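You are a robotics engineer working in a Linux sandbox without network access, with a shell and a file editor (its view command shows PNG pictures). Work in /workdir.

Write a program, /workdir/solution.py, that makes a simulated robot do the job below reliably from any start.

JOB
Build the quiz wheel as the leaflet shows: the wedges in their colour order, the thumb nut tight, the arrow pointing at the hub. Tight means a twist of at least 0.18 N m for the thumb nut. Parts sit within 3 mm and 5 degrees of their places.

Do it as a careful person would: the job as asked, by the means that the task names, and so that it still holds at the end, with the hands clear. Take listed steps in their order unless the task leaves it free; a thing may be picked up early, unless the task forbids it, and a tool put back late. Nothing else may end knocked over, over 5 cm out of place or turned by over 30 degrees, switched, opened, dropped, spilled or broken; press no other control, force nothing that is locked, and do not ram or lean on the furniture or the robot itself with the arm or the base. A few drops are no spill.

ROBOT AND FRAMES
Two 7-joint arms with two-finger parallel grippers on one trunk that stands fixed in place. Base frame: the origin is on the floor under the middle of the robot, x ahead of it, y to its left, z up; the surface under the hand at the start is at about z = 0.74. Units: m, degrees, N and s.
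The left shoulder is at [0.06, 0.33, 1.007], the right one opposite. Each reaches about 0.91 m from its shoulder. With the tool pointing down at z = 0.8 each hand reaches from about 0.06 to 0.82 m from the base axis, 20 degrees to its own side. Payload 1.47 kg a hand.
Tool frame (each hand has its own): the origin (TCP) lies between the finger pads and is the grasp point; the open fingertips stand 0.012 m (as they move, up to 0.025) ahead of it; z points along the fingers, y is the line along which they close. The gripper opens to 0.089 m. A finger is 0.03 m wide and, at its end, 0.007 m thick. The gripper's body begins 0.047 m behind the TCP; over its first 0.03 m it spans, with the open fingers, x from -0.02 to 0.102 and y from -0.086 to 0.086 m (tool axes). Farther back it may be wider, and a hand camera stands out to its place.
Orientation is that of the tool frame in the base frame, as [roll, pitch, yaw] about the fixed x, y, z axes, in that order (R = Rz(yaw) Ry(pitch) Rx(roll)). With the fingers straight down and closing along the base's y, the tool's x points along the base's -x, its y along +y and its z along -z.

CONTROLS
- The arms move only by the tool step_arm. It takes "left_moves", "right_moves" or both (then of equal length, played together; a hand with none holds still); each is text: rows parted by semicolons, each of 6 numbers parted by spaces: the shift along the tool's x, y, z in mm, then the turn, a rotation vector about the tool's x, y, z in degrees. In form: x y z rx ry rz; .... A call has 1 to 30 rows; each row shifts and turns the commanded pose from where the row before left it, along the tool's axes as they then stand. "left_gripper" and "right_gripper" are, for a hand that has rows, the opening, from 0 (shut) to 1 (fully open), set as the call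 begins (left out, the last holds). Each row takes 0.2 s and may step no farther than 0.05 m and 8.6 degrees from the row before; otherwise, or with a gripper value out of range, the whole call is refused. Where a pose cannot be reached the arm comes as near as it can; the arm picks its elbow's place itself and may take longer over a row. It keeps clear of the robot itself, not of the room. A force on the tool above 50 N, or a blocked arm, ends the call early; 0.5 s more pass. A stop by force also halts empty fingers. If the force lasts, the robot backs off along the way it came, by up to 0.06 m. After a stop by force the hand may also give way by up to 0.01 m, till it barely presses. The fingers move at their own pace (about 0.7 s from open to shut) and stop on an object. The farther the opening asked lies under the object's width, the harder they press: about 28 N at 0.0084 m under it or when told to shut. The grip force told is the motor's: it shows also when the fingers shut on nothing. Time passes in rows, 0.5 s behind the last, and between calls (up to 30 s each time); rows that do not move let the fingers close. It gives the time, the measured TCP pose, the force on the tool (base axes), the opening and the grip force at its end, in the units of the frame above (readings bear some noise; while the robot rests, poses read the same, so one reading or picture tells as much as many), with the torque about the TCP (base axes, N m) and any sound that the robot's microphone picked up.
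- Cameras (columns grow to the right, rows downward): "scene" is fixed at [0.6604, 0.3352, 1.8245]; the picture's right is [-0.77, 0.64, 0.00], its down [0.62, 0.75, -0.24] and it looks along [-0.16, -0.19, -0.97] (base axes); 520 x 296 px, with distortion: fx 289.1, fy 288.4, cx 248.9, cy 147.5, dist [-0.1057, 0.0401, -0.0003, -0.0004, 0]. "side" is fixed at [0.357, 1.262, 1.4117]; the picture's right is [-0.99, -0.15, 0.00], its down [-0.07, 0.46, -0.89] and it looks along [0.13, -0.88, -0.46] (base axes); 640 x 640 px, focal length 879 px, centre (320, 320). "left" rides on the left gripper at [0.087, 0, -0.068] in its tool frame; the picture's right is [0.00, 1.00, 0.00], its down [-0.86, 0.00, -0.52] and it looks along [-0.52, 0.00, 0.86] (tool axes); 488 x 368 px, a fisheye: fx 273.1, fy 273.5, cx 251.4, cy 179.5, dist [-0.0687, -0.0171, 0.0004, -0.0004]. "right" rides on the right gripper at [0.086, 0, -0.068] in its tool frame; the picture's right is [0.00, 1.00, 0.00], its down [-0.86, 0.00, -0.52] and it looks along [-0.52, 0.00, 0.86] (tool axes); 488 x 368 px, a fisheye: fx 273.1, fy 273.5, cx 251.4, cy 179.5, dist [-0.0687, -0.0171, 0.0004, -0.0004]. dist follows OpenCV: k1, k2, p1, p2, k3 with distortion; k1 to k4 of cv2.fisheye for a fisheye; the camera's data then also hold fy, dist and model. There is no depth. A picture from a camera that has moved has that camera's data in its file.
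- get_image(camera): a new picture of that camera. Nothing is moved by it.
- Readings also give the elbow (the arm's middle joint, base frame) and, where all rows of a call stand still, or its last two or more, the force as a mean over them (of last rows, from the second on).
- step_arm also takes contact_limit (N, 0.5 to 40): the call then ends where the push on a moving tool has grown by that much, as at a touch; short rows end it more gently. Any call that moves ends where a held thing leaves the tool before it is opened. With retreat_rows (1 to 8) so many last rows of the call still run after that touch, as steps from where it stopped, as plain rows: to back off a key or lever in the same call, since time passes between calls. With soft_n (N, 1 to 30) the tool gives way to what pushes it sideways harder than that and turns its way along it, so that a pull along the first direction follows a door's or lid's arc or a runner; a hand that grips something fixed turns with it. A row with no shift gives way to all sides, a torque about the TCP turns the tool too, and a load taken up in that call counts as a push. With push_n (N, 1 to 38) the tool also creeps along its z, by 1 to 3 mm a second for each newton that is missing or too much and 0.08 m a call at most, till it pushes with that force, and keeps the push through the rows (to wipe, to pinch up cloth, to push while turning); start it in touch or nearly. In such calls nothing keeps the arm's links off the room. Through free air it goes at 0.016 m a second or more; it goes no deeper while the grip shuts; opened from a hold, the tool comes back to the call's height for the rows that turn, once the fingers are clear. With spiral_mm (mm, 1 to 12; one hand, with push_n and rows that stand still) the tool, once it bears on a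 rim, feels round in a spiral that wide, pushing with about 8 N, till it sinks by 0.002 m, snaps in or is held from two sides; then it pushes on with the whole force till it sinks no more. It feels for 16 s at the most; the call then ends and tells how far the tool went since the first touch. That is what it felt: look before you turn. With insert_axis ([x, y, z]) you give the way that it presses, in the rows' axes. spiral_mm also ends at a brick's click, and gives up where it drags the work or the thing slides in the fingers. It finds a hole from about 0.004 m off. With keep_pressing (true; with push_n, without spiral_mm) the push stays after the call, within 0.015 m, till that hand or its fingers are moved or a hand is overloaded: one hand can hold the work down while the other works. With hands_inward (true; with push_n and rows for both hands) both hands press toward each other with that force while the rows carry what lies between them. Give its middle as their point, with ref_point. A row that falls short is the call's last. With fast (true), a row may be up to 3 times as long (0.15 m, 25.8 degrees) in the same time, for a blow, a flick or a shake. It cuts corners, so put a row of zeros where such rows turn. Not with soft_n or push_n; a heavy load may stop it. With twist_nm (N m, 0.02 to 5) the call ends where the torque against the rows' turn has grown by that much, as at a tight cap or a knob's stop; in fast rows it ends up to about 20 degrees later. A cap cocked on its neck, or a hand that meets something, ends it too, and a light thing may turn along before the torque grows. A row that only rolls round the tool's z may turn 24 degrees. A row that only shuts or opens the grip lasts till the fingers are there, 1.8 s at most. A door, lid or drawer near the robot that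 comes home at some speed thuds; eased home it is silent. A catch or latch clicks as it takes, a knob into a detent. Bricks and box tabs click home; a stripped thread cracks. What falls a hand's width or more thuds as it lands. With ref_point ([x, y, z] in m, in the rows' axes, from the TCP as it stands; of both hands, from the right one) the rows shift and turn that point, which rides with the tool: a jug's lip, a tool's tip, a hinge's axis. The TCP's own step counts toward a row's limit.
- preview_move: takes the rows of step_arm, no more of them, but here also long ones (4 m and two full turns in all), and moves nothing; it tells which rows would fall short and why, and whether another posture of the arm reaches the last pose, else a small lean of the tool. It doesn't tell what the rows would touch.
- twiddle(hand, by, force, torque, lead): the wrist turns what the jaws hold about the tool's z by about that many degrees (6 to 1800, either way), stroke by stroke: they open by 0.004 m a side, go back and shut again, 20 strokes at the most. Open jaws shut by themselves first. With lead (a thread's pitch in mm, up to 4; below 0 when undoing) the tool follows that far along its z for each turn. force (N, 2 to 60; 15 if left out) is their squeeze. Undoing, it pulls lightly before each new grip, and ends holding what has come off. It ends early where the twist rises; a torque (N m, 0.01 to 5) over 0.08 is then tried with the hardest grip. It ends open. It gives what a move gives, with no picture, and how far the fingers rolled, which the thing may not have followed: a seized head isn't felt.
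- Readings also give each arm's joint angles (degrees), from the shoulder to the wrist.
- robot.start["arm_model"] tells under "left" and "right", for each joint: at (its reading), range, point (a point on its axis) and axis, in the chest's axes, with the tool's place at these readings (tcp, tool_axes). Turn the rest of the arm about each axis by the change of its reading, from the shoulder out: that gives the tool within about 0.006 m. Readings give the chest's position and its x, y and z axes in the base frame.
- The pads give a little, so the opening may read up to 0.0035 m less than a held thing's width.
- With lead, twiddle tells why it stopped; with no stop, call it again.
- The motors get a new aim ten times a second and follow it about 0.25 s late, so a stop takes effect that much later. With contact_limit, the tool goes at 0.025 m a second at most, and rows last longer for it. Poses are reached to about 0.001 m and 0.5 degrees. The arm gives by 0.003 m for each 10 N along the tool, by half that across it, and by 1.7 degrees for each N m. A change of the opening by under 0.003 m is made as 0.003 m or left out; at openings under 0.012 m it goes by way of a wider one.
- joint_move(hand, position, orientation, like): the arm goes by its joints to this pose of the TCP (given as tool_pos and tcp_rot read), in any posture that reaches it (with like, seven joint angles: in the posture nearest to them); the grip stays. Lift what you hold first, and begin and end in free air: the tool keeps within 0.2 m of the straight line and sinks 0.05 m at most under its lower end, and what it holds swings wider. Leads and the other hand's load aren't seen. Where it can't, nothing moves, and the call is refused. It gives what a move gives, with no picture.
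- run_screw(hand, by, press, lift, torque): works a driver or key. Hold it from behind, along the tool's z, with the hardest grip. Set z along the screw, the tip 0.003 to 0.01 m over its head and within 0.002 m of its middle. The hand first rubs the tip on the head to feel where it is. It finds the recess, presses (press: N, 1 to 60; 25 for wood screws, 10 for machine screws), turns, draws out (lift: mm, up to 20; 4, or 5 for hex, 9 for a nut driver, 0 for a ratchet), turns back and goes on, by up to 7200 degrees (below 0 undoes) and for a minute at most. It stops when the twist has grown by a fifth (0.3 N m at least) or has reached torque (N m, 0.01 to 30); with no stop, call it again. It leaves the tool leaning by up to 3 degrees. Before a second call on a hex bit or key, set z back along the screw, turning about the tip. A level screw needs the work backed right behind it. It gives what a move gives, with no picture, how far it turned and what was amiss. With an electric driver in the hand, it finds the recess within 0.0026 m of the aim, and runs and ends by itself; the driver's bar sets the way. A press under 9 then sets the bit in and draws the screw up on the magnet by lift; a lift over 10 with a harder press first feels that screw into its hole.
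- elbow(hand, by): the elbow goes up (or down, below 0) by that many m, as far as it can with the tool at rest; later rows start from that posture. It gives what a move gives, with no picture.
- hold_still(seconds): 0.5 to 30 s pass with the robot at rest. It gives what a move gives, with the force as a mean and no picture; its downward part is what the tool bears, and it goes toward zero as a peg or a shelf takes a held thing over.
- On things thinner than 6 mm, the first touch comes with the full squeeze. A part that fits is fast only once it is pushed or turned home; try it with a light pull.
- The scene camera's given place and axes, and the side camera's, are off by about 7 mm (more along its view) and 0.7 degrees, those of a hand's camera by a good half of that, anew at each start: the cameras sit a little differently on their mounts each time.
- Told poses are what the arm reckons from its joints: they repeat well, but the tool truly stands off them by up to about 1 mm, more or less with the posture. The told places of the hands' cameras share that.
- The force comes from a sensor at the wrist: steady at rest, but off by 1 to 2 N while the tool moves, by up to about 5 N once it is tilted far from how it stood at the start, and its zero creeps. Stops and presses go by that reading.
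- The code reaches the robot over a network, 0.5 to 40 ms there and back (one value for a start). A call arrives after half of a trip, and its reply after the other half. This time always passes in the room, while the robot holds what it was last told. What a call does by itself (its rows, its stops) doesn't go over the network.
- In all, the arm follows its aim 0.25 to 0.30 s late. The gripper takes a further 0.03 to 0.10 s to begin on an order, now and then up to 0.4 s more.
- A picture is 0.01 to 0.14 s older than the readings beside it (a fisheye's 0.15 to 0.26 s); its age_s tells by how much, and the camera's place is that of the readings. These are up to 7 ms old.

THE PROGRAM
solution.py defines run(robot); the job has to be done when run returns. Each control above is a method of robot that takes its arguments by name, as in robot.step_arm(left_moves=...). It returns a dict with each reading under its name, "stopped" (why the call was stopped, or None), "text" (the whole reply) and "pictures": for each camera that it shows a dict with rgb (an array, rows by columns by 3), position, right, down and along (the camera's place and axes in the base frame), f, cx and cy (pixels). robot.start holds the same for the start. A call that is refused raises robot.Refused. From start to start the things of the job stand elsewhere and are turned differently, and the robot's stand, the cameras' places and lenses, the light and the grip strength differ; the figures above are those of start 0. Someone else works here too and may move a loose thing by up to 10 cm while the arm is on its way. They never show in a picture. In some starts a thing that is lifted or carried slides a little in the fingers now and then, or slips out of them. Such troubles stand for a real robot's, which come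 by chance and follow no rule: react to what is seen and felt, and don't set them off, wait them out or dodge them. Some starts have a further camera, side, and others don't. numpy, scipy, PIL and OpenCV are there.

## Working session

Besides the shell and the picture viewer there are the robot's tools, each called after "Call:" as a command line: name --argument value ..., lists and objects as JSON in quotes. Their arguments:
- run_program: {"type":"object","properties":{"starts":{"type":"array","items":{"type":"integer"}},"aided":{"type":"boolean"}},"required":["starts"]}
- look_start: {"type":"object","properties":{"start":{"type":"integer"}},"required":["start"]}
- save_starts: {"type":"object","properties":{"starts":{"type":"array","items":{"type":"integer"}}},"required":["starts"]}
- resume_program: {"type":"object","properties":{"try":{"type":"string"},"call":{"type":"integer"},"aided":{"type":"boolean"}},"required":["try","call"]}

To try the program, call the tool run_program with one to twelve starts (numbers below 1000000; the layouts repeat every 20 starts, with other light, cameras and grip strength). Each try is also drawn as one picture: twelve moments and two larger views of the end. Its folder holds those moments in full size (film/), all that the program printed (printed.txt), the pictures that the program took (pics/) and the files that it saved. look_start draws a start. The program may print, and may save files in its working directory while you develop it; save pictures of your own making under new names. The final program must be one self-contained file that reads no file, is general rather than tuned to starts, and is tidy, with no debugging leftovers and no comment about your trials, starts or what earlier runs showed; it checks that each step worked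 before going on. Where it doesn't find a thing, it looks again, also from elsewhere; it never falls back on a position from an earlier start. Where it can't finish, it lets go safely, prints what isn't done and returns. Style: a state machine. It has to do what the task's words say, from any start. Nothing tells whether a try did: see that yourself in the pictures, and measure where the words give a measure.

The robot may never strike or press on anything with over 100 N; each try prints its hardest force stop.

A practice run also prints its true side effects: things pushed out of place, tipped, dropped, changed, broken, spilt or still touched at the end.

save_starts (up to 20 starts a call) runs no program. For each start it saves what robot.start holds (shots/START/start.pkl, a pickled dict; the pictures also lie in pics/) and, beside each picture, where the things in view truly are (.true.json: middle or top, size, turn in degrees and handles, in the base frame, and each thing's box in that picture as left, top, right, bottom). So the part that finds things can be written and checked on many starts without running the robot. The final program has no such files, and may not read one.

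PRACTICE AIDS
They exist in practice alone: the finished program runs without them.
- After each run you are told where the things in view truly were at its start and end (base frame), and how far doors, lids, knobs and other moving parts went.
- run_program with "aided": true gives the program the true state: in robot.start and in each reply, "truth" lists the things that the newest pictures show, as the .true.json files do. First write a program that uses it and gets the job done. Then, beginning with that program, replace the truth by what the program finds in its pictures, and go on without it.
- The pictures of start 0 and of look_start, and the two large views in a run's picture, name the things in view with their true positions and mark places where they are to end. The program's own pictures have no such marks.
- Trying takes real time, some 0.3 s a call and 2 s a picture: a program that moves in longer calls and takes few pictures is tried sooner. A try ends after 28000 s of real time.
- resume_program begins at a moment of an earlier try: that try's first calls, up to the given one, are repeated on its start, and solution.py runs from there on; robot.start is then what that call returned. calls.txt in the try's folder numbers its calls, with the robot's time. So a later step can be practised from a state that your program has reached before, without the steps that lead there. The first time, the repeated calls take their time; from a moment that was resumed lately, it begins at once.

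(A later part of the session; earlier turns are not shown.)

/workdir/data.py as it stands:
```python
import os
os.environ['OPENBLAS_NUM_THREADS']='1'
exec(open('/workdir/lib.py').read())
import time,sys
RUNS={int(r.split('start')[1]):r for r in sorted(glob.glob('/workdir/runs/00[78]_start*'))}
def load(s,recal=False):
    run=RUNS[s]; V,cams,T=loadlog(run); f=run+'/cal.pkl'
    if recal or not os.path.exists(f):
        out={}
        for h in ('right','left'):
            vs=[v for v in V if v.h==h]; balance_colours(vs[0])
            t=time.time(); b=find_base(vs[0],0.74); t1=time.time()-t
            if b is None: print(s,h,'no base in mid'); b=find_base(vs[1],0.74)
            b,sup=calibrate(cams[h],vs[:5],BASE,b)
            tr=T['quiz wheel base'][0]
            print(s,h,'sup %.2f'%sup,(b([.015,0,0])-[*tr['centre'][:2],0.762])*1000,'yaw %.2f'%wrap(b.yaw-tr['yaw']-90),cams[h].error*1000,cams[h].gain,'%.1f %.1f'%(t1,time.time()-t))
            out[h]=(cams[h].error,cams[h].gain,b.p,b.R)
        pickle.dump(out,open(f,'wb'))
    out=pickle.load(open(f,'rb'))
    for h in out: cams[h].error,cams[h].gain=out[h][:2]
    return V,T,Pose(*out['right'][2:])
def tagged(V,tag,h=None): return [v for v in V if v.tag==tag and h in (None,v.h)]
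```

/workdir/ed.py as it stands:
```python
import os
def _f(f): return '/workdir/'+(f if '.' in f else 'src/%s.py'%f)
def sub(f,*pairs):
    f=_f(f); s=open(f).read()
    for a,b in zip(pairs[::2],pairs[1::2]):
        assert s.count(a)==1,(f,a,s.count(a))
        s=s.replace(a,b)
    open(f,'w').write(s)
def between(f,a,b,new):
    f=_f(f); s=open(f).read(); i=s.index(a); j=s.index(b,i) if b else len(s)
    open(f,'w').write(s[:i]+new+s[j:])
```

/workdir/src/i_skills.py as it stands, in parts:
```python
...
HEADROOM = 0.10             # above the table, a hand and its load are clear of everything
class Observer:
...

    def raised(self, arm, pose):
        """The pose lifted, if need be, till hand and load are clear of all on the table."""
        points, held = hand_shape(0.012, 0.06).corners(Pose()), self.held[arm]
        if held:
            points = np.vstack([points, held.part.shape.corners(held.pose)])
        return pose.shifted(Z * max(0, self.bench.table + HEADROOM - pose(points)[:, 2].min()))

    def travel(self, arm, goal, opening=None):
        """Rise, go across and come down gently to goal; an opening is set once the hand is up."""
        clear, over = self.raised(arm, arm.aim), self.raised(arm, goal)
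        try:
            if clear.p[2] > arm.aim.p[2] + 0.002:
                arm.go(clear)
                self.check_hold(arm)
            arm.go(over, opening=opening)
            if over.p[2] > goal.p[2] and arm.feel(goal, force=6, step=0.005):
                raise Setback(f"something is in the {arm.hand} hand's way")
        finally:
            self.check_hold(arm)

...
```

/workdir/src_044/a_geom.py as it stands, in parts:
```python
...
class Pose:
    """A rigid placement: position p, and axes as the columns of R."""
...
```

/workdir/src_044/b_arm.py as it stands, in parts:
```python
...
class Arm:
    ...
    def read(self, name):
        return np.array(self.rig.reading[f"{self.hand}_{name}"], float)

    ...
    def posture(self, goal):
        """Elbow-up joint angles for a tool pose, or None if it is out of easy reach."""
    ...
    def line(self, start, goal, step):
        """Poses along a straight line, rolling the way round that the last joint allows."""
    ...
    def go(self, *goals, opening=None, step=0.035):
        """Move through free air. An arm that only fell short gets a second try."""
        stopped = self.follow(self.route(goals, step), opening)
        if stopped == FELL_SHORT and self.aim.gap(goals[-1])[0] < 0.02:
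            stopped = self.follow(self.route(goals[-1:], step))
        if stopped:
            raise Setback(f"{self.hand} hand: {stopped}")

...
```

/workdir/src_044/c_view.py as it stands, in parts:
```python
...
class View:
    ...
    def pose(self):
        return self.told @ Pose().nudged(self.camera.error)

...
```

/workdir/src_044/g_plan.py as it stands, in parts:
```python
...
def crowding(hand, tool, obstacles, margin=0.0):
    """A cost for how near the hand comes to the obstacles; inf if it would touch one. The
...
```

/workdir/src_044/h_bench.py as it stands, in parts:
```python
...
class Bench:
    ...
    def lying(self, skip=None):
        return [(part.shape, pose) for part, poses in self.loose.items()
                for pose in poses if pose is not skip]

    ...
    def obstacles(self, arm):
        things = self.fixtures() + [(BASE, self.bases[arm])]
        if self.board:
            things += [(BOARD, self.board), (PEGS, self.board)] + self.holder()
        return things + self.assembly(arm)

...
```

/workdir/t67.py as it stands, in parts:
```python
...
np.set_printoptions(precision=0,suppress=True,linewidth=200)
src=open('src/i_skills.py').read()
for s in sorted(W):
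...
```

Call:
run_program --starts '[210,211,212,213,214,215,216,217,218,219]'

```text
start 210: the program ran to its end; ended at 1207 s after 628 calls; force stops 0; side effects: none; picture: runs/045_start210/film.png
truly, at the start (base frame, m): quiz wheel base middle [0.435, 0.031, 0.782], turned -90.0 degrees; bearing collar middle [0.321, -0.109, 0.758], turned -87.0 degrees; wheel dish middle [0.45, -0.251, 0.767], turned 88.0 degrees; blue wedge middle [0.511, 0.332, 0.761], turned -91.0 degrees; yellow wedge middle [0.532, 0.207, 0.761], turned 144.0 degrees; red wedge middle [0.316, 0.229, 0.761], turned -97.0 degrees; green wedge middle [0.315, 0.329, 0.761], turned -84.0 degrees; blue wedge middle [0.413, 0.33, 0.761], turned -98.0 degrees; yellow wedge middle [0.414, 0.23, 0.761], turned -92.0 degrees; red wedge middle [0.437, 0.554, 0.753], turned -96.0 degrees; green wedge middle [0.278, 0.481, 0.761], turned 133.0 degrees; hub disc middle [0.43, -0.096, 0.756], turned 5.0 degrees; arrow pointer middle [0.246, -0.307, 0.753], turned 9.0 degrees; thumb nut middle [0.311, -0.221, 0.76], turned 102.0 degrees; wedge board middle [0.413, 0.33, 0.744], turned -89.0 degrees; quiz wheel leaflet middle [0.753, 0.03, 0.873], turned -88.0 degrees
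truly, at the end (base frame, m): quiz wheel base middle [0.435, 0.032, 0.782], turned -90.0 degrees; bearing collar middle [0.42, 0.032, 0.768], turned -86.0 degrees; wheel dish middle [0.42, 0.032, 0.789], turned 130.0 degrees; blue wedge middle [0.362, 0.032, 0.792], turned 90.0 degrees; yellow wedge middle [0.379, 0.072, 0.792], turned 45.0 degrees; red wedge middle [0.418, -0.025, 0.792], turned -180.0 degrees; green wedge middle [0.46, 0.074, 0.792], turned -45.0 degrees; blue wedge middle [0.476, 0.033, 0.792], turned -90.0 degrees; yellow wedge middle [0.46, -0.009, 0.792], turned -133.0 degrees; red wedge middle [0.419, 0.089, 0.792], turned 0.0 degrees; green wedge middle [0.378, -0.008, 0.792], turned 135.0 degrees; hub disc middle [0.42, 0.032, 0.81], turned 147.0 degrees; arrow pointer middle [0.524, 0.032, 0.781], turned -90.0 degrees; thumb nut middle [0.42, 0.032, 0.822], turned 151.0 degrees; wedge board middle [0.413, 0.33, 0.744], turned -89.0 degrees; wheel parts board middle [0.41, -0.25, 0.758], turned -92.0 degrees
Setback while trying to lay the wedges in their colour order: the red wedge slipped out of the fingers.
The wheel is built.

start 211: the program ran to its end; ended at 1082 s after 563 calls; force stops 0; side effects: none; picture: runs/045_start211/film.png
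truly, at the start (base frame, m): quiz wheel base middle [0.571, -0.001, 0.782], turned -85.0 degrees; bearing collar middle [0.458, -0.142, 0.754], turned 130.0 degrees; wheel dish middle [0.65, -0.292, 0.767], turned 90.0 degrees; blue wedge middle [0.745, 0.292, 0.761], turned -146.0 degrees; yellow wedge middle [0.707, 0.188, 0.761], turned -90.0 degrees; red wedge middle [0.501, 0.185, 0.761], turned 50.0 degrees; green wedge middle [0.511, 0.288, 0.761], turned -84.0 degrees; blue wedge middle [0.623, 0.288, 0.761], turned -166.0 degrees; yellow wedge middle [0.609, 0.188, 0.761], turned -93.0 degrees; red wedge middle [0.659, 0.451, 0.759], turned -32.0 degrees; green wedge middle [0.52, 0.463, 0.758], turned -16.0 degrees; hub disc middle [0.492, -0.252, 0.756], turned 90.0 degrees; arrow pointer middle [0.492, -0.389, 0.791], turned -180.0 degrees; thumb nut middle [0.492, -0.322, 0.76], turned 90.0 degrees; wheel parts board middle [0.61, -0.292, 0.758], turned -90.0 degrees; wedge board middle [0.61, 0.288, 0.744], turned -90.0 degrees
truly, at the end (base frame, m): quiz wheel base middle [0.571, -0.001, 0.782], turned -85.0 degrees; bearing collar middle [0.555, -0.002, 0.768], turned -162.0 degrees; wheel dish middle [0.555, -0.002, 0.789], turned 113.0 degrees; blue wedge middle [0.612, 0.0, 0.792], turned -88.0 degrees; yellow wedge middle [0.597, -0.041, 0.792], turned -133.0 degrees; red wedge middle [0.557, -0.058, 0.792], turned -177.0 degrees; green wedge middle [0.515, -0.043, 0.792], turned 137.0 degrees; blue wedge middle [0.497, -0.004, 0.792], turned 92.0 degrees; yellow wedge middle [0.513, 0.037, 0.792], turned 47.0 degrees; red wedge middle [0.553, 0.055, 0.792], turned 2.0 degrees; green wedge middle [0.594, 0.041, 0.792], turned -43.0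 degrees; hub disc middle [0.556, -0.001, 0.81], turned 175.0 degrees; arrow pointer middle [0.659, 0.007, 0.781], turned -85.0 degrees; thumb nut middle [0.556, -0.002, 0.822], turned 52.0 degrees; wheel parts board middle [0.61, -0.292, 0.758], turned -90.0 degrees; wedge board middle [0.61, 0.288, 0.744], turned -90.0 degrees
The wheel is built.

start 212: the program ran to its end; ended at 1165 s after 612 calls; force stops 0; side effects: none; picture: runs/045_start212/film.png
truly, at the start (base frame, m): quiz wheel base middle [0.376, -0.061, 0.782], turned -85.0 degrees; bearing collar middle [0.271, -0.217, 0.758], turned -139.0 degrees; wheel dish middle [0.453, -0.345, 0.767], turned 87.0 degrees; blue wedge middle [0.507, 0.238, 0.761], turned -92.0 degrees; yellow wedge middle [0.511, 0.12, 0.761], turned -23.0 degrees; red wedge middle [0.31, 0.118, 0.761], turned -9.0 degrees; green wedge middle [0.312, 0.238, 0.761], turned -84.0 degrees; blue wedge middle [0.41, 0.238, 0.761], turned -99.0 degrees; yellow wedge middle [0.409, 0.138, 0.761], turned -93.0 degrees; red wedge middle [0.434, 0.439, 0.753], turned 177.0 degrees; green wedge middle [0.288, 0.366, 0.761], turned -109.0 degrees; hub disc middle [0.298, -0.297, 0.756], turned 87.0 degrees; arrow pointer middle [0.253, -0.459, 0.753], turned -88.0 degrees; thumb nut middle [0.316, -0.396, 0.76], turned 167.0 degrees; quiz wheel leaflet middle [0.735, -0.051, 0.873], turned -92.0 degrees; wedge board middle [0.41, 0.238, 0.744], turned -90.0 degrees
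truly, at the end (base frame, m): quiz wheel base middle [0.375, -0.06, 0.782], turned -86.0 degrees; bearing collar middle [0.359, -0.061, 0.768], turned -126.0 degrees; wheel dish middle [0.359, -0.061, 0.789], turned 137.0 degrees; blue wedge middle [0.302, -0.067, 0.792], turned 95.0 degrees; yellow wedge middle [0.403, -0.098, 0.792], turned -129.0 degrees; red wedge middle [0.353, -0.004, 0.792], turned 6.0 degrees; green wedge middle [0.322, -0.105, 0.792], turned 140.0 degrees; blue wedge middle [0.416, -0.057, 0.792], turned -84.0 degrees; yellow wedge middle [0.314, -0.025, 0.792], turned 50.0 degrees; red wedge middle [0.364, -0.118, 0.792], turned -175.0 degrees; green wedge middle [0.395, -0.017, 0.792], turned -38.0 degrees; hub disc middle [0.36, -0.061, 0.81], turned 172.0 degrees; arrow pointer middle [0.463, -0.053, 0.781], turned -86.0 degrees; thumb nut middle [0.36, -0.061, 0.822], turned -135.0 degrees; wheel parts board middle [0.413, -0.343, 0.758], turned -93.0 degrees; wedge board middle [0.41, 0.238, 0.744], turned -90.0 degrees
Setback while trying to lay the wedges in their colour order: the fingers missed the green wedge.
Setback while trying to stand the arrow in its socket: the arrow has shifted in the fingers.
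The wheel is built.

start 213: the program ran to its end; ended at 1096 s after 562 calls; force stops 0; side effects: none; picture: runs/045_start213/film.png
truly, at the start (base frame, m): quiz wheel base middle [0.415, 0.048, 0.782], turned -90.0 degrees; bearing collar middle [0.304, -0.109, 0.758], turned -116.0 degrees; wheel dish middle [0.459, -0.245, 0.767], turned 88.0 degrees; blue wedge middle [0.517, 0.317, 0.761], turned -84.0 degrees; yellow wedge middle [0.5, 0.2, 0.761], turned 163.0 degrees; red wedge middle [0.293, 0.242, 0.761], turned -101.0 degrees; green wedge middle [0.298, 0.342, 0.761], turned -87.0 degrees; blue wedge middle [0.395, 0.337, 0.761], turned -102.0 degrees; yellow wedge middle [0.391, 0.237, 0.761], turned -95.0 degrees; red wedge middle [0.458, 0.496, 0.759], turned -92.0 degrees; green wedge middle [0.296, 0.472, 0.761], turned 13.0 degrees; hub disc middle [0.303, -0.199, 0.756], turned 88.0 degrees; arrow pointer middle [0.429, -0.091, 0.753], turned 175.0 degrees; thumb nut middle [0.317, -0.26, 0.76], turned 141.0 degrees; wheel parts board middle [0.419, -0.244, 0.758], turned -92.0 degrees; wedge board middle [0.396, 0.337, 0.744], turned -93.0 degrees
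truly, at the end (base frame, m): quiz wheel base middle [0.412, 0.051, 0.782], turned -90.0 degrees; bearing collar middle [0.397, 0.051, 0.768], turned -138.0 degrees; wheel dish middle [0.396, 0.051, 0.789], turned 127.0 degrees; blue wedge middle [0.339, 0.056, 0.792], turned 85.0 degrees; yellow wedge middle [0.359, 0.095, 0.792], turned 40.0 degrees; red wedge middle [0.401, 0.108, 0.792], turned -3.0 degrees; green wedge middle [0.352, 0.014, 0.792], turned 130.0 degrees; blue wedge middle [0.453, 0.046, 0.792], turned -94.0 degrees; yellow wedge middle [0.432, 0.006, 0.792], turned -141.0 degrees; red wedge middle [0.39, -0.006, 0.792], turned 174.0 degrees; green wedge middle [0.44, 0.088, 0.792], turned -48.0 degrees; hub disc middle [0.397, 0.051, 0.81], turned 48.0 degrees; arrow pointer middle [0.501, 0.051, 0.781], turned -90.0 degrees; thumb nut middle [0.397, 0.051, 0.822], turned 143.0 degrees; wedge board middle [0.396, 0.337, 0.744], turned -93.0 degrees; wheel parts board middle [0.419, -0.244, 0.758], turned -92.0 degrees
The wheel is built.

start 214: the program ran to its end; ended at 1154 s after 630 calls; force stops 0; side effects: none; picture: runs/045_start214/film.png
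truly, at the start (base frame, m): quiz wheel base middle [0.51, 0.048, 0.782], turned -88.0 degrees; bearing collar middle [0.558, -0.086, 0.758], turned -170.0 degrees; wheel dish middle [0.541, -0.222, 0.767], turned 95.0 degrees; blue wedge middle [0.625, 0.34, 0.761], turned -90.0 degrees; yellow wedge middle [0.628, 0.24, 0.761], turned -89.0 degrees; red wedge middle [0.418, 0.203, 0.761], turned 83.0 degrees; green wedge middle [0.43, 0.335, 0.761], turned -83.0 degrees; blue wedge middle [0.528, 0.338, 0.761], turned -98.0 degrees; yellow wedge middle [0.53, 0.238, 0.761], turned -91.0 degrees; red wedge middle [0.553, 0.495, 0.76], turned -11.0 degrees; green wedge middle [0.388, 0.475, 0.761], turned -123.0 degrees; hub disc middle [0.38, -0.196, 0.756], turned 95.0 degrees; arrow pointer middle [0.393, -0.333, 0.791], turned -175.0 degrees; thumb nut middle [0.36, -0.276, 0.76], turned -145.0 degrees; wedge board middle [0.528, 0.337, 0.744], turned -88.0 degrees; wheel parts board middle [0.501, -0.225, 0.758], turned -85.0 degrees
truly, at the end (base frame, m): quiz wheel base middle [0.454, 0.07, 0.782], turned -90.0 degrees; bearing collar middle [0.439, 0.07, 0.768], turned -129.0 degrees; wheel dish middle [0.439, 0.07, 0.789], turned 136.0 degrees; blue wedge middle [0.495, 0.071, 0.792], turned -91.0 degrees; yellow wedge middle [0.479, 0.03, 0.792], turned -136.0 degrees; red wedge middle [0.438, 0.014, 0.792], turned 179.0 degrees; green wedge middle [0.479, 0.112, 0.792], turned -46.0 degrees; blue wedge middle [0.381, 0.071, 0.792], turned 88.0 degrees; yellow wedge middle [0.398, 0.112, 0.792], turned 45.0 degrees; red wedge middle [0.439, 0.128, 0.792], turned -1.0 degrees; green wedge middle [0.397, 0.03, 0.792], turned 133.0 degrees; hub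 disc middle [0.439, 0.07, 0.81], turned 56.0 degrees; arrow pointer middle [0.543, 0.07, 0.781], turned -90.0 degrees; thumb nut middle [0.439, 0.07, 0.822], turned -110.0 degrees; wedge board middle [0.528, 0.337, 0.744], turned -88.0 degrees; wheel parts board middle [0.501, -0.225, 0.758], turned -85.0 degrees
Setback while trying to find the base and the parts: the views of the base do not agree.
The wheel is built.

start 215: the program ran to its end; ended at 1160 s after 603 calls; force stops 0; side effects: none; picture: runs/045_start215/film.png
truly, at the start (base frame, m): quiz wheel base middle [0.562, 0.001, 0.782], turned -92.0 degrees; bearing collar middle [0.403, -0.175, 0.754], turned 156.0 degrees; wheel dish middle [0.6, -0.292, 0.767], turned 90.0 degrees; blue wedge middle [0.657, 0.288, 0.761], turned -92.0 degrees; yellow wedge middle [0.679, 0.159, 0.761], turned -139.0 degrees; red wedge middle [0.461, 0.188, 0.761], turned -98.0 degrees; green wedge middle [0.461, 0.288, 0.761], turned -84.0 degrees; blue wedge middle [0.559, 0.288, 0.761], turned -99.0 degrees; yellow wedge middle [0.559, 0.188, 0.761], turned -93.0 degrees; red wedge middle [0.579, 0.427, 0.761], turned 0.0 degrees; green wedge middle [0.465, 0.403, 0.761], turned -19.0 degrees; hub disc middle [0.442, -0.252, 0.756], turned 90.0 degrees; arrow pointer middle [0.526, -0.146, 0.752], turned -149.0 degrees; thumb nut middle [0.442, -0.322, 0.76], turned 90.0 degrees; wedge board middle [0.56, 0.288, 0.744], turned -90.0 degrees; wheel parts board middle [0.56, -0.292, 0.758], turned -90.0 degrees
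truly, at the end (base frame, m): quiz wheel base middle [0.562, 0.001, 0.782], turned -92.0 degrees; bearing collar middle [0.547, 0.002, 0.768], turned 94.0 degrees; wheel dish middle [0.547, 0.002, 0.789], turned 130.0 degrees; blue wedge middle [0.489, 0.007, 0.792], turned 85.0 degrees; yellow wedge middle [0.582, -0.043, 0.792], turned -141.0 degrees; red wedge middle [0.54, -0.056, 0.792], turned 174.0 degrees; green wedge middle [0.502, -0.035, 0.792], turned 129.0 degrees; blue wedge middle [0.603, -0.004, 0.792], turned -97.0 degrees; yellow wedge middle [0.509, 0.046, 0.792], turned 41.0 degrees; red wedge middle [0.552, 0.059, 0.792], turned -3.0 degrees; green wedge middle [0.591, 0.039, 0.792], turned -48.0 degrees; hub disc middle [0.547, 0.002, 0.81], turned 87.0 degrees; arrow pointer middle [0.651, -0.003, 0.782], turned -92.0 degrees; thumb nut middle [0.547, 0.002, 0.822], turned 100.0 degrees; wheel parts board middle [0.56, -0.292, 0.758], turned -90.0 degrees; wedge board middle [0.56, 0.288, 0.744], turned -90.0 degrees
Setback while trying to put the collar on the axle: the collar is not where it was.
The wheel is built.

start 216: the program ran to its end; ended at 1398 s after 814 calls; force stops 0; side effects: wheel wedge red1 is still touched; picture: runs/045_start216/film.png
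truly, at the start (base frame, m): quiz wheel base middle [0.379, 0.081, 0.782], turned -94.0 degrees; bearing collar middle [0.423, -0.058, 0.758], turned 83.0 degrees; wheel dish middle [0.45, -0.192, 0.767], turned 90.0 degrees; blue wedge middle [0.507, 0.388, 0.761], turned -92.0 degrees; yellow wedge middle [0.526, 0.275, 0.761], turned 43.0 degrees; red wedge middle [0.311, 0.288, 0.761], turned -98.0 degrees; green wedge middle [0.311, 0.388, 0.761], turned -84.0 degrees; blue wedge middle [0.409, 0.388, 0.761], turned -99.0 degrees; yellow wedge middle [0.409, 0.288, 0.761], turned -93.0 degrees; red wedge middle [0.416, 0.591, 0.753], turned 18.0 degrees; green wedge middle [0.268, 0.563, 0.758], turned 2.0 degrees; hub disc middle [0.253, -0.142, 0.754], turned 77.0 degrees; arrow pointer middle [0.309, -0.334, 0.753], turned 158.0 degrees; thumb nut middle [0.292, -0.222, 0.76], turned 90.0 degrees; wedge board middle [0.41, 0.388, 0.744], turned -90.0 degrees; wheel parts board middle [0.41, -0.192, 0.758], turned -90.0 degrees
truly, at the end (base frame, m): quiz wheel base middle [0.379, 0.081, 0.782], turned -94.0 degrees; bearing collar middle [0.364, 0.082, 0.768], turned 77.0 degrees; wheel dish middle [0.364, 0.082, 0.789], turned 125.0 degrees; blue wedge middle [0.307, 0.09, 0.792], turned 83.0 degrees; yellow wedge middle [0.526, 0.275, 0.761], turned 43.0 degrees; red wedge middle [0.099, 0.166, 0.085], turned -109.0 degrees; green wedge middle [0.319, 0.047, 0.792], turned 128.0 degrees; blue wedge middle [0.409, 0.388, 0.761], turned -99.0 degrees; yellow wedge middle [0.329, 0.127, 0.791], turned 38.0 degrees; red wedge middle [0.372, 0.138, 0.792], turned -6.0 degrees; green wedge middle [0.41, 0.117, 0.792], turned -51.0 degrees; hub disc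 middle [0.253, -0.142, 0.753], turned 77.0 degrees; arrow pointer middle [0.309, -0.335, 0.753], turned 158.0 degrees; thumb nut middle [0.292, -0.222, 0.76], turned 90.0 degrees; wedge board middle [0.41, 0.388, 0.744], turned -90.0 degrees; wheel parts board middle [0.41, -0.192, 0.758], turned -90.0 degrees
Setback while trying to lay the wedges in their colour order: the red wedge slipped out of the fingers.
Setback while trying to lay the wedges in their colour order: the red wedge is nowhere in view.
Setback while trying to lay the wedges in their colour order: the red wedge is nowhere in view.
Setback while trying to lay the wedges in their colour order: the red wedge is nowhere in view.
Setback while trying to lay the wedges in their colour order: the red wedge is nowhere in view.
Setback while trying to lay the wedges in their colour order: the red wedge is nowhere in view.
Setback while trying to lay the wedges in their colour order: the red wedge is nowhere in view.
Setback while trying to lay the wedges in their colour order: the red wedge is nowhere in view.
Setback while trying to lay the wedges in their colour order: the red wedge is nowhere in view.
Not done: lay the wedges in their colour order; put the hub disc on; start the thumb nut on its thread; tighten the thumb nut; stand the arrow in its socket; check the finished wheel

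start 217: the program ran to its end; ended at 1121 s after 594 calls; force stops 0; side effects: none; picture: runs/045_start217/film.png
truly, at the start (base frame, m): quiz wheel base middle [0.545, 0.048, 0.782], turned 99.0 degrees; bearing collar middle [0.528, -0.099, 0.758], turned -24.0 degrees; wheel dish middle [0.607, -0.231, 0.767], turned 93.0 degrees; blue wedge middle [0.672, 0.354, 0.761], turned 129.0 degrees; yellow wedge middle [0.657, 0.238, 0.761], turned -90.0 degrees; red wedge middle [0.461, 0.238, 0.761], turned -98.0 degrees; green wedge middle [0.461, 0.338, 0.761], turned -84.0 degrees; blue wedge middle [0.559, 0.338, 0.761], turned -99.0 degrees; yellow wedge middle [0.569, 0.218, 0.761], turned -94.0 degrees; red wedge middle [0.571, 0.48, 0.761], turned 176.0 degrees; green wedge middle [0.45, 0.445, 0.761], turned 18.0 degrees; hub disc middle [0.448, -0.2, 0.756], turned 93.0 degrees; arrow pointer middle [0.415, -0.319, 0.754], turned -32.0 degrees; thumb nut middle [0.474, -0.265, 0.76], turned -97.0 degrees; wedge board middle [0.56, 0.338, 0.744], turned -90.0 degrees; wheel parts board middle [0.568, -0.233, 0.758], turned -87.0 degrees
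truly, at the end (base frame, m): quiz wheel base middle [0.544, 0.048, 0.782], turned 99.0 degrees; bearing collar middle [0.559, 0.05, 0.768], turned 23.0 degrees; wheel dish middle [0.559, 0.05, 0.789], turned 116.0 degrees; blue wedge middle [0.617, 0.054, 0.792], turned -85.0 degrees; yellow wedge middle [0.603, 0.013, 0.792], turned -130.0 degrees; red wedge middle [0.556, 0.108, 0.792], turned 4.0 degrees; green wedge middle [0.521, 0.008, 0.792], turned 139.0 degrees; blue wedge middle [0.502, 0.047, 0.792], turned 94.0 degrees; yellow wedge middle [0.517, 0.089, 0.792], turned 49.0 degrees; red wedge middle [0.564, -0.007, 0.792], turned -175.0 degrees; green wedge middle [0.597, 0.093, 0.792], turned -40.0 degrees; hub disc middle [0.559, 0.051, 0.81], turned 60.0 degrees; arrow pointer middle [0.455, 0.033, 0.782], turned 99.0 degrees; thumb nut middle [0.559, 0.05, 0.822], turned -102.0 degrees; wedge board middle [0.56, 0.338, 0.744], turned -90.0 degrees; wheel parts board middle [0.568, -0.234, 0.758], turned -87.0 degrees
Setback while trying to lay the wedges in their colour order: the blue wedge is not where it was.
The wheel is built.

start 218: the program ran to its end; ended at 1137 s after 595 calls; force stops 0; side effects: none; picture: runs/045_start218/film.png
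truly, at the start (base frame, m): quiz wheel base middle [0.436, 0.04, 0.782], turned -90.0 degrees; bearing collar middle [0.492, -0.083, 0.754], turned -145.0 degrees; wheel dish middle [0.45, -0.242, 0.767], turned 90.0 degrees; blue wedge middle [0.507, 0.338, 0.761], turned -92.0 degrees; yellow wedge middle [0.53, 0.234, 0.761], turned -159.0 degrees; red wedge middle [0.316, 0.198, 0.761], turned 87.0 degrees; green wedge middle [0.311, 0.338, 0.761], turned -84.0 degrees; blue wedge middle [0.409, 0.338, 0.761], turned -99.0 degrees; yellow wedge middle [0.409, 0.238, 0.761], turned -93.0 degrees; red wedge middle [0.459, 0.44, 0.761], turned -80.0 degrees; green wedge middle [0.337, 0.495, 0.76], turned -44.0 degrees; hub disc middle [0.292, -0.202, 0.756], turned 90.0 degrees; arrow pointer middle [0.304, -0.41, 0.751], turned 170.0 degrees; thumb nut middle [0.27, -0.322, 0.76], turned 179.0 degrees; wedge board middle [0.41, 0.338, 0.744], turned -90.0 degrees; wheel parts board middle [0.41, -0.242, 0.758], turned -90.0 degrees
truly, at the end (base frame, m): quiz wheel base middle [0.436, 0.041, 0.782], turned -90.0 degrees; bearing collar middle [0.42, 0.041, 0.768], turned 6.0 degrees; wheel dish middle [0.42, 0.041, 0.789], turned 131.0 degrees; blue wedge middle [0.363, 0.047, 0.792], turned 85.0 degrees; yellow wedge middle [0.383, 0.086, 0.792], turned 40.0 degrees; red wedge middle [0.425, 0.098, 0.792], turned -4.0 degrees; green wedge middle [0.464, 0.079, 0.792], turned -49.0 degrees; blue wedge middle [0.477, 0.037, 0.792], turned -94.0 degrees; yellow wedge middle [0.457, -0.002, 0.792], turned -139.0 degrees; red wedge middle [0.416, -0.015, 0.792], turned 176.0 degrees; green wedge middle [0.376, 0.005, 0.792], turned 129.0 degrees; hub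 disc middle [0.421, 0.041, 0.81], turned 50.0 degrees; arrow pointer middle [0.524, 0.041, 0.781], turned -90.0 degrees; thumb nut middle [0.421, 0.041, 0.822], turned -103.0 degrees; wedge board middle [0.41, 0.338, 0.744], turned -90.0 degrees; wheel parts board middle [0.41, -0.242, 0.758], turned -90.0 degrees
The wheel is built.

start 219: the program ran to its end; ended at 1122 s after 581 calls; force stops 0; side effects: none; picture: runs/045_start219/film.png
truly, at the start (base frame, m): quiz wheel base middle [0.415, -0.052, 0.782], turned -90.0 degrees; bearing collar middle [0.26, -0.235, 0.758], turned -119.0 degrees; wheel dish middle [0.44, -0.317, 0.767], turned 95.0 degrees; blue wedge middle [0.527, 0.247, 0.761], turned 33.0 degrees; yellow wedge middle [0.534, 0.105, 0.761], turned 32.0 degrees; red wedge middle [0.272, 0.126, 0.761], turned 19.0 degrees; green wedge middle [0.312, 0.238, 0.761], turned -84.0 degrees; blue wedge middle [0.41, 0.238, 0.761], turned -99.0 degrees; yellow wedge middle [0.409, 0.138, 0.761], turned -93.0 degrees; red wedge middle [0.445, 0.374, 0.761], turned -109.0 degrees; green wedge middle [0.317, 0.392, 0.761], turned 80.0 degrees; hub disc middle [0.279, -0.291, 0.756], turned 95.0 degrees; arrow pointer middle [0.264, -0.474, 0.751], turned 137.0 degrees; thumb nut middle [0.285, -0.36, 0.76], turned 95.0 degrees; wheel parts board middle [0.4, -0.321, 0.758], turned -85.0 degrees; wedge board middle [0.41, 0.238, 0.744], turned -90.0 degrees
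truly, at the end (base frame, m): quiz wheel base middle [0.414, -0.052, 0.782], turned -90.0 degrees; bearing collar middle [0.399, -0.052, 0.768], turned -125.0 degrees; wheel dish middle [0.398, -0.052, 0.789], turned 134.0 degrees; blue wedge middle [0.34, -0.048, 0.792], turned 86.0 degrees; yellow wedge middle [0.435, -0.095, 0.792], turned -139.0 degrees; red wedge middle [0.402, 0.005, 0.792], turned -2.0 degrees; green wedge middle [0.354, -0.089, 0.792], turned 131.0 degrees; blue wedge middle [0.454, -0.056, 0.792], turned -93.0 degrees; yellow wedge middle [0.36, -0.008, 0.792], turned 42.0 degrees; red wedge middle [0.393, -0.109, 0.792], turned 176.0 degrees; green wedge middle [0.441, -0.013, 0.792], turned -48.0 degrees; hub disc middle [0.399, -0.052, 0.81], turned 75.0 degrees; arrow pointer middle [0.503, -0.052, 0.781], turned -90.0 degrees; thumb nut middle [0.399, -0.052, 0.822], turned 86.0 degrees; wheel parts board middle [0.4, -0.321, 0.758], turned -85.0 degrees; wedge board middle [0.41, 0.238, 0.744], turned -90.0 degrees
The wheel is built.
```

```bash
cd /workdir; ls runs/045_start216 runs/045_start216/pics | head -20; wc -l runs/045_start216/calls.txt; grep -n -i "left the\|leaves\|thud\|slip" runs/045_start216/calls.txt | cut -c1-300 | head; sed -n 1,3p runs/045_start216/calls.txt | cut -c1-300
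```

```text
runs/045_start216:
calls.txt
film
film.png
pics
printed.txt
solution.py

runs/045_start216/pics:
000_left.json
000_left.png
000_right.json
000_right.png
000_scene.json
000_scene.png
000_side.json
000_side.png
007_right.json
007_right.png
017_right.json
814 runs/045_start216/calls.txt
1 6.0 s joint_move
2 9.2 s joint_move
3 12.7 s step_arm
```

View /workdir/runs/045_start216/film.png

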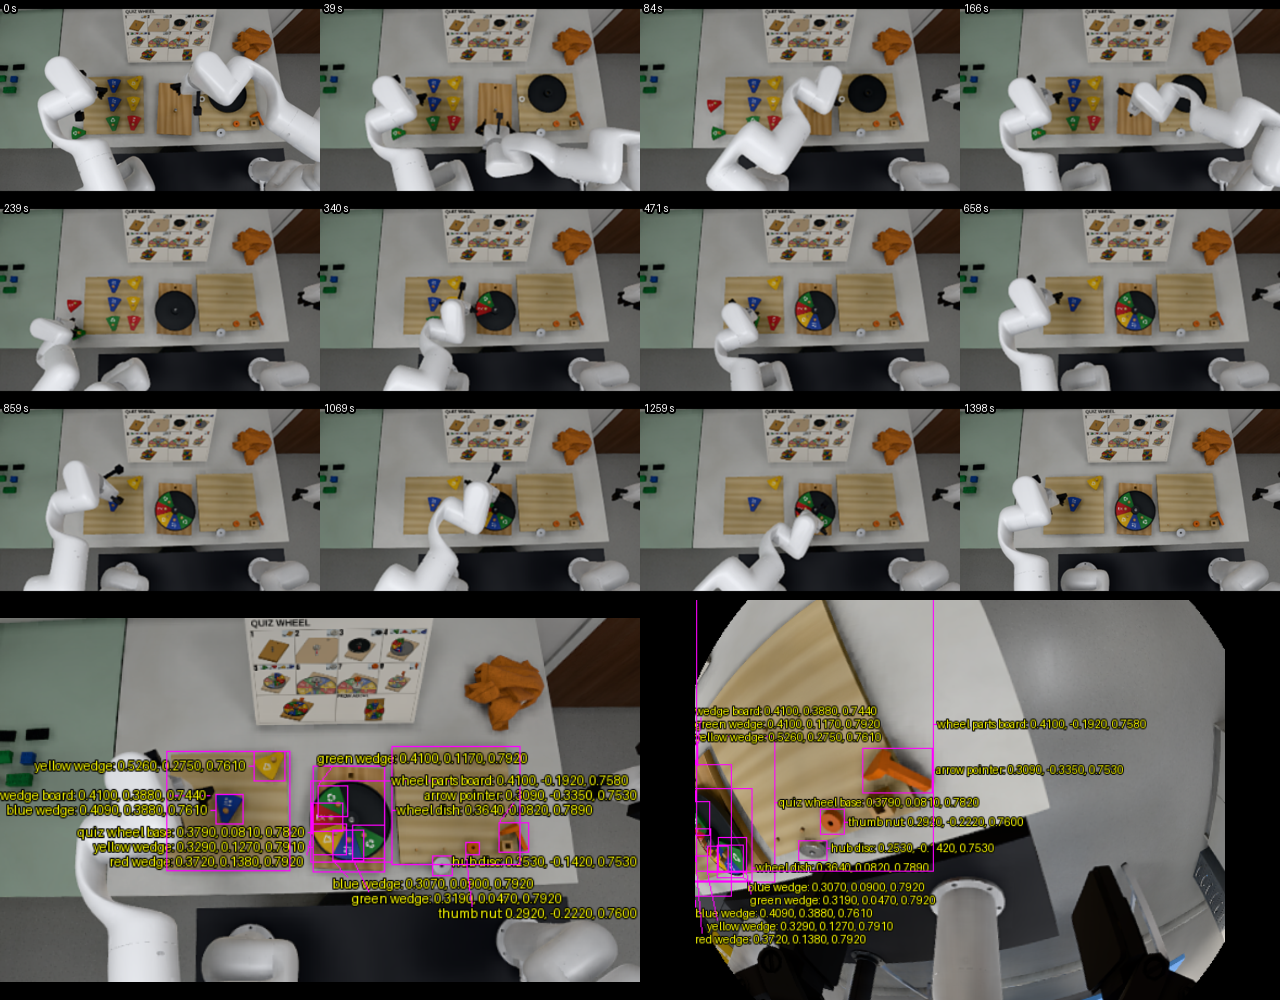

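```bash
cd /workdir/runs/045_start216 && ls pics/*.png | sed 's/pics\///; s/.png//' | tr '\n' ' ' | cut -c1-1100; echo; awk '$2>515 && $2<580' calls.txt | tr '\n' ';' | cut -c1-1500; ls film
```

```text
000_left 000_right 000_scene 000_side 007_right 017_right 021_right 025_right 028_right 032_right 035_right 040_left 051_left 055_left 058_left 062_left 066_left 069_left 074_right 080_right 086_right 094_right 106_right 116_right 119_right 123_right 131_right 140_right 152_left 158_left 164_left 172_left 184_left 188_left 193_left 198_left 203_left 211_left 224_left 228_left 233_left 238_left 243_left 251_left 264_left 268_left 273_left 278_left 283_left 291_left 304_left 308_left 312_left 316_left 321_left 328_left 341_left 345_left 348_left 351_left 356_left 364_left 367_left 370_left 373_left 377_left 380_left 383_left 386_left 389_left 392_left 396_left 399_left 402_left 405_left 408_left 411_left 414_left 419_right 422_right 428_left 431_left 434_left 437_left 441_left 444_left 447_left 450_left 453_left 457_left 463_left 468_left 473_left 477_left 480_left 483_left 487_left 491_right 494_right 500_left 503_left 506_left 510_left 513_left 516_left 519_left 522_left 525_left 528_left 531_left 534_left 537_left 542_right 545_right 549_left 552_left 555_left 558_left 563_left 566_

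305 515.8 s hold_still;306 515.8 s get_image;307 518.0 s step_arm;308 519.0 s hold_still;309 519.0 s get_image;310 520.4 s step_arm;311 521.4 s hold_still;312 521.4 s get_image;313 526.7 s step_arm;314 529.4 s step_arm;315 530.4 s hold_still;316 530.5 s get_image;317 534.0 s step_arm;318 535.5 s step_arm;319 536.9 s step_arm;320 537.8 s step_arm;321 538.7 s step_arm;322 541.2 s step_arm;323 542.3 s hold_still;324 542.3 s get_image;325 544.9 s step_arm;326 546.0 s hold_still;327 546.0 s get_image;328 547.7 s step_arm;329 548.7 s hold_still;330 548.7 s get_image;331 553.8 s step_arm;332 554.8 s hold_still;333 554.8 s get_image;334 556.5 s step_arm;335 557.5 s hold_still;336 557.5 s get_image;337 562.8 s step_arm;338 563.8 s hold_still;339 563.8 s get_image;340 565.6 s step_arm;341 566.6 s hold_still;342 566.6 s get_image;343 572.8 s step_arm;344 573.8 s hold_still;345 573.8 s get_image;346 575.6 s step_arm;347 576.6 s hold_still;348 576.6 s get_image;
00_0s.png
01_39s.png
02_84s.png
03_166s.png
04_239s.png
05_340s.png
06_471s.png
07_658s.png
08_859s.png
09_1069s.png
10_1259s.png
11_1398s.png
```

```bash
cd /workdir/runs/045_start216 && python3 - <<'E'
import glob,json,re,numpy as np
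calls=[l.split() for l in open('calls.txt') if 'get_image' in l]
pics=sorted(p for p in glob.glob('pics/*.png') if not p.startswith('pics/000'))
print(len(calls),len(pics))
for c,p in list(zip(calls,pics))[56:72]:
    j=json.load(open(p[:-3]+'json')); print(c[0],c[1],p,np.round(j['position'],3))
E
cat calls.txt | sed -n 296,304p
```

```text
205 205
316 530.5 pics/356_left.png [0.386 0.311 0.889]
324 542.3 pics/364_left.png [0.378 0.069 1.001]
327 546.0 pics/367_left.png [0.403 0.168 1.053]
330 548.7 pics/370_left.png [0.459 0.31  1.084]
333 554.8 pics/373_left.png [0.441 0.29  1.06 ]
336 557.5 pics/377_left.png [0.448 0.436 1.088]
339 563.8 pics/380_left.png [0.326 0.055 1.056]
342 566.6 pics/383_left.png [0.426 0.165 1.086]
345 573.8 pics/386_left.png [0.395 0.523 1.064]
348 576.6 pics/389_left.png [0.324 0.639 1.09 ]
351 585.9 pics/392_left.png [0.364 0.071 0.974]
354 588.3 pics/396_left.png [0.42  0.159 0.975]
357 594.7 pics/399_left.png [0.406 0.09  0.976]
360 597.1 pics/402_left.png [0.387 0.163 0.972]
363 604.3 pics/405_left.png [0.463 0.43  1.099]
366 606.9 pics/408_left.png [0.506 0.555 1.101]
296 504.0 s step_arm
297 506.3 s step_arm
298 507.2 s step_arm
299 508.6 s step_arm
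300 509.7 s step_arm
301 510.7 s hold_still
302 510.7 s get_image
303 511.7 s step_arm
304 514.8 s step_arm
```

```bash
cd /workdir/runs/045_start216 && python3 - <<'E'
import cv2,numpy as np
ims=[cv2.imread('pics/%s_left.png'%n) for n in ('351','356','364','367')]
cv2.imwrite('/workdir/v/a.png',np.vstack([np.hstack(ims[:2]),np.hstack(ims[2:])]))
E
```

```text
(no output)
```

View /workdir/v/a.png

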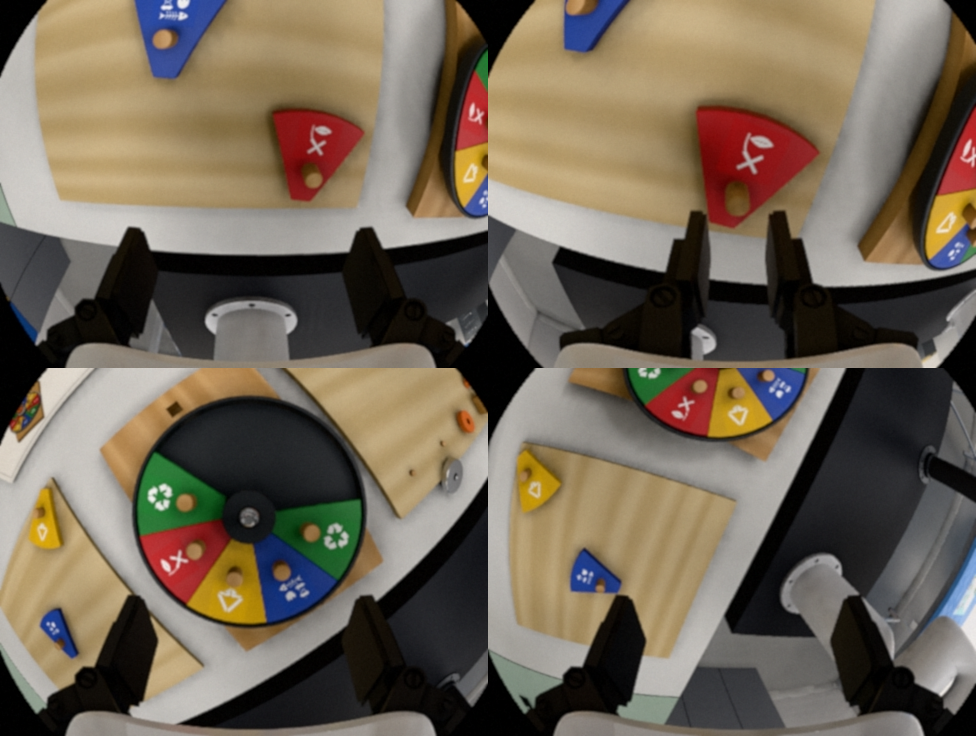

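```bash
cd /workdir && grep -h -B3 "slipped" runs/044_start331/trace.txt | cut -c1-260 | head -12; python3 - <<'E'
import glob,re,numpy as np
def vec(s): return np.array([float(x) for x in re.findall(r'-?\d+\.?\d*',s)])
for f in sorted(glob.glob('runs/0*/trace.txt')):
    n=int(f[5:8])
    if n not in (17,18,22,24,27,35,42,44): continue
    L=open(f).read().split('\n'); mid=None
    for i,l in enumerate(L):
        if 'learn_base call' in l and 'right' in l: mid=vec(re.search(r"'\[(.*?)\]",l).group(1))
        if l.startswith('SETBACK') and 'slipped' in l:
            name=re.search(r'the (.*) slipped',l).group(1)
            c=[x for x in L[max(0,i-8):i] if x.startswith('   call') and '->' in x]
            p=vec(re.search(r'\[([-\d\. ]*)\] F',c[-1]).group(1)) if c else None
            why=c[-1].split('->')[1][:30] if c else ''
            pick=[x for x in L[:i] if 'look_closely' in x and name in x and 'None' not in x]
            nxt=[x for x in L[i:] if 'look_closely' in x and name in x and 'None' not in x]
            if p is None or not nxt: print(f[5:17],name,'?'); continue
            q=vec(re.search(r"'\[(.*?)\]",nxt[0]).group(1)); k=vec(re.search(r"'\[(.*?)\]",pick[-1]).group(1))
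            print(f[5:17],name[:10].ljust(10),'z%4.0f'%p[2],'x-axle%5.0f'%(p[0]-mid[0]),'frompick%4.0f'%np.linalg.norm((p-k)[:2]),'flew%4.0f'%np.linalg.norm((q-p)[:2]),'dx%4.0f'%(q-p)[0],'z%4.0f'%q[2],nxt[0].split('tilt')[1][:5])
E
```

```text
   shut 0.04 [ 648.9 -292.2  786.7] F [-0.2  0.6  1. ] T [ 0.14 -0.01  0.07]
  take call 104 cpu 0.1 ('dish', 0.04, array([0.4, 0. , 0.1]))
   call 105 step_arm right {} -> row 4 (right): the held thing left the tool [ 649.4 -292.4  880.1] F [0.1, -0.2, 0.2] T [0.02, 0.0, -0.02] w 0.0 t 195.4
SETBACK DISH the dish slipped out of the fingers
--
  take call 579 cpu 0.1 ('arrow', 0.028, array([-0.3,  0. ,  0.5]))
   call 581 step_arm right {} -> row 8 (right): the held thing left the tool [ 596.3 -175.4  921.8] F [0.5, 0.0, 0.4] T [-0.03, 0.07, -0.01] w 0.0 t 1109.8
      text: heard: thud
SETBACK ARROW the arrow slipped out of the fingers
017_start1/t green wedg z 875 x-axle -139 frompick   3 flew  62 dx -49 z 739  2.5'
017_start18/ arrow      z 868 x-axle -147 frompick   8 flew  91 dx -67 z 746  88.0
018_start102 blue wedge z 874 x-axle   82 frompick   1 flew  71 dx -67 z 759  14.7
018_start102 red wedge  z 874 x-axle   -4 frompick 180 flew 113 dx -16 z 747  0.9'
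018_start102 blue wedge z 951 x-axle  -83 frompick  85 flew  58 dx -21 z 747  0.9'
018_start104 red wedge  z 875 x-axle   -2 frompick 121 flew   2 dx  -2 z 779  0.0'
018_start108 green wedg z 874 x-axle  -75 frompick 110 flew  73 dx  -7 z 745  12.3
018_start108 nut        z 866 x-axle  -46 frompick 149 flew  73 dx -19 z 752  5.5'
018_start113 red wedge  z 873 x-axle   74 frompick 181 flew  74 dx  18 z 747  1.2'
018_start115 red wedge  z 874 x-axle   30 frompick   2 flew   4 dx   4 z 747  2.4'
018_start116 red wedge  z 874 x-axle  -12 frompick 152 flew 443 dx  66 z 740  0.1'
018_start116 blue wedge z 930 x-axle   16 frompick 158 flew  59 dx  -7 z 748  0.7'
022_start123 blue wedge z 875 x-axle  147 frompick   1 flew  55 dx -48 z 748  1.1'
022_start137 yellow wed z 875 x-axle   69 frompick  32 flew  21 dx  14 z 748  0.9'
024_start143 dish       z 876 x-axle   96 frompick   1 flew   0 dx   0 z 753  1.0'
024_start151 yellow wed z 878 x-axle  129 frompick  95 flew  62 dx  11 z 748  3.5'
024_start153 red wedge  z 876 x-axle -116 frompick   2 flew  46 dx -44 z 748  2.9'
027_start161 dish       z 880 x-axle   43 frompick   2 flew   2 dx   1 z 751  2.5'
027_start161 disc       z 864 x-axle  -97 frompick   2 flew   2 dx  -1 z 752  0.7'
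027_start166 yellow wed z 875 x-axle   26 frompick 199 flew  90 dx -30 z 796  25.0
027_start169 dish       z 882 x-axle   64 frompick   2 flew   3 dx   3 z 750  2.3'
027_start169 dish       z 878 x-axle   68 frompick   2 flew   1 dx  -1 z 751  2.8'
027_start169 green wedg z 875 x-axle  -61 frompick 128 flew  69 dx  -4 z 748  1.6'
027_start174 blue wedge z 874 x-axle  121 frompick   1 flew   3 dx  -2 z 748  0.4'
035_start187 red wedge  z 877 x-axle   66 frompick   1 flew   4 dx  -3 z 748  3.8'
035_start195 blue wedge z 875 x-axle    3 frompick   1 flew   2 dx   1 z 748  0.6'
035_start195 blue wedge z 875 x-axle   94 frompick  89 flew  62 dx   6 z 748  1.4'
042_start306 red wedge  z 875 x-axle -131 frompick   0 flew  59 dx  11 z 748  1.8'
042_start306 disc       z 864 x-axle  -96 frompick   1 flew   1 dx   1 z 752  2.0'
042_start308 disc       z 864 x-axle  -82 frompick   1 flew   1 dx   1 z 752  0.1'
044_start329 disc       z 864 x-axle -127 frompick   1 flew   5 dx  -5 z 753  3.3'
044_start329 disc       z 866 x-axle  -62 frompick 152 flew  42 dx -29 z 740  1.3'
044_start331 dish       z 880 x-axle   94 frompick   1 flew   1 dx   0 z 751  2.4'
044_start331 arrow      z 922 x-axle   41 frompick 255 flew  69 dx -32 z 760  82.6
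044_start336 arrow      z 890 x-axle   45 frompick 233 flew 190 dx-126 z 758  81.8
```

```bash
cd /workdir && python3 - <<'E'
exec(open('ed.py').read())
sub('i_skills','''    def raised(self, arm, pose):
        """The pose lifted, if need be, till hand and load are clear of all on the table."""
''','''    def raised(self, arm, pose, headroom=HEADROOM):
        """The pose lifted, if need be, till hand and load are so far above the table."""
''','''self.bench.table + HEADROOM - pose(points)[:, 2].min()))
''','''self.bench.table + headroom - pose(points)[:, 2].min()))

    def ascent(self, arm, clear):
        """The way up. A load is drawn in from the table's edges as it rises, if nothing tall is near."""
        held, bench = self.held[arm], self.bench
        if not held:
            return [clear]
        low = self.raised(arm, arm.aim, HEADROOM / 2)
        inside = Pose(np.clip(clear.p, bench.middle - [0.01, 0.35, 0], bench.middle + [1, 0.35, 1]), clear.R)
        things = bench.obstacles(arm) + bench.lying()
        free = arm.posture(inside) is not None and all(
            crowding(shape, tool @ place, things, margin=0.005) < np.inf for tool in arm.line(low, inside, 0.02)
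            for shape, place in ((held.grip.hand, Pose()), (held.part.shape, held.pose)))
        return [low, inside] if free else [clear]
''','''                arm.go(clear)
''','''                arm.go(*self.ascent(arm, clear))
''')
E
cat snap.py; cat off.py | head -30
```

```text
exec(open('/workdir/off.py').read())
def snapjob(run,call=None,state=None):
    S=pickle.load(open(f'/workdir/runs/{run}/snap.pkl','rb'))
    if call is None: call=max(k for k in S if state in (None,S[k]['state']))
    s=S[call]; n=int(run.split('start')[1].split('_')[0])
    class R: start=pickle.load(open(f'/workdir/shots/{n%20}/start.pkl','rb'))
    for k,v in s['start'].items(): R.start[k]=v
    j=Job(R); b=j.bench; P=lambda q:q and Pose(*q)
    b.table=s['table']; b.middle=np.array(s['middle']); b.board=P(s['board']); b.bases={getattr(j,h):P(p) for h,p in s['bases'].items()}
    b.loose={j.parts[k]:[P(p) for p in v] for k,v in s['loose'].items()}; b.built={j.parts[k]:P(p) for k,p in s['built'] if k in('collar','dish','disc','nut','arrow')}; b.wheel={(k if isinstance(k,int) else i-2):P(p) for i,(k,p) in enumerate(s['built']) if k not in('collar','dish','disc','nut','arrow')}
    for h,(e,g,aim,held) in s['arms'].items():
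        a=getattr(j,h); a.camera.error=np.array(e); a.camera.gain=np.array(g); a.aim=P(aim)
        if held:
            p=j.parts[held[0]]; j.held[a]=Held(p,p.grips[held[1]],P(held[3])); j.held[a].pose=P(held[2])
    return j
exec(open('/workdir/data.py').read())
for f in sorted(glob.glob('/workdir/src/[h-z]_*.py')): exec(compile(open(f).read(),f,'exec'))
W={s:{k:Pose(*v) if isinstance(v,tuple) else v for k,v in w.items()} for s,w in pickle.load(open('/workdir/world.pkl','rb')).items()}
NM={'bearing collar':'collar','hub disc':'disc','thumb nut':'nut','wheel dish':'dish','arrow pointer':'arrow'}
def job(s):
    class R: start=pickle.load(open(f'/workdir/shots/{s}/start.pkl','rb'))
    j=Job(R); w=W[s]; b=j.bench
    b.table=w['table']; b.middle=w['base']([.015,0,-.022]); b.board=w['board']; b.bases={j.left:w['base'],j.right:w['base']}
    b.loose={j.parts[n]:[w[k]] for k,n in NM.items()}
    return j
```

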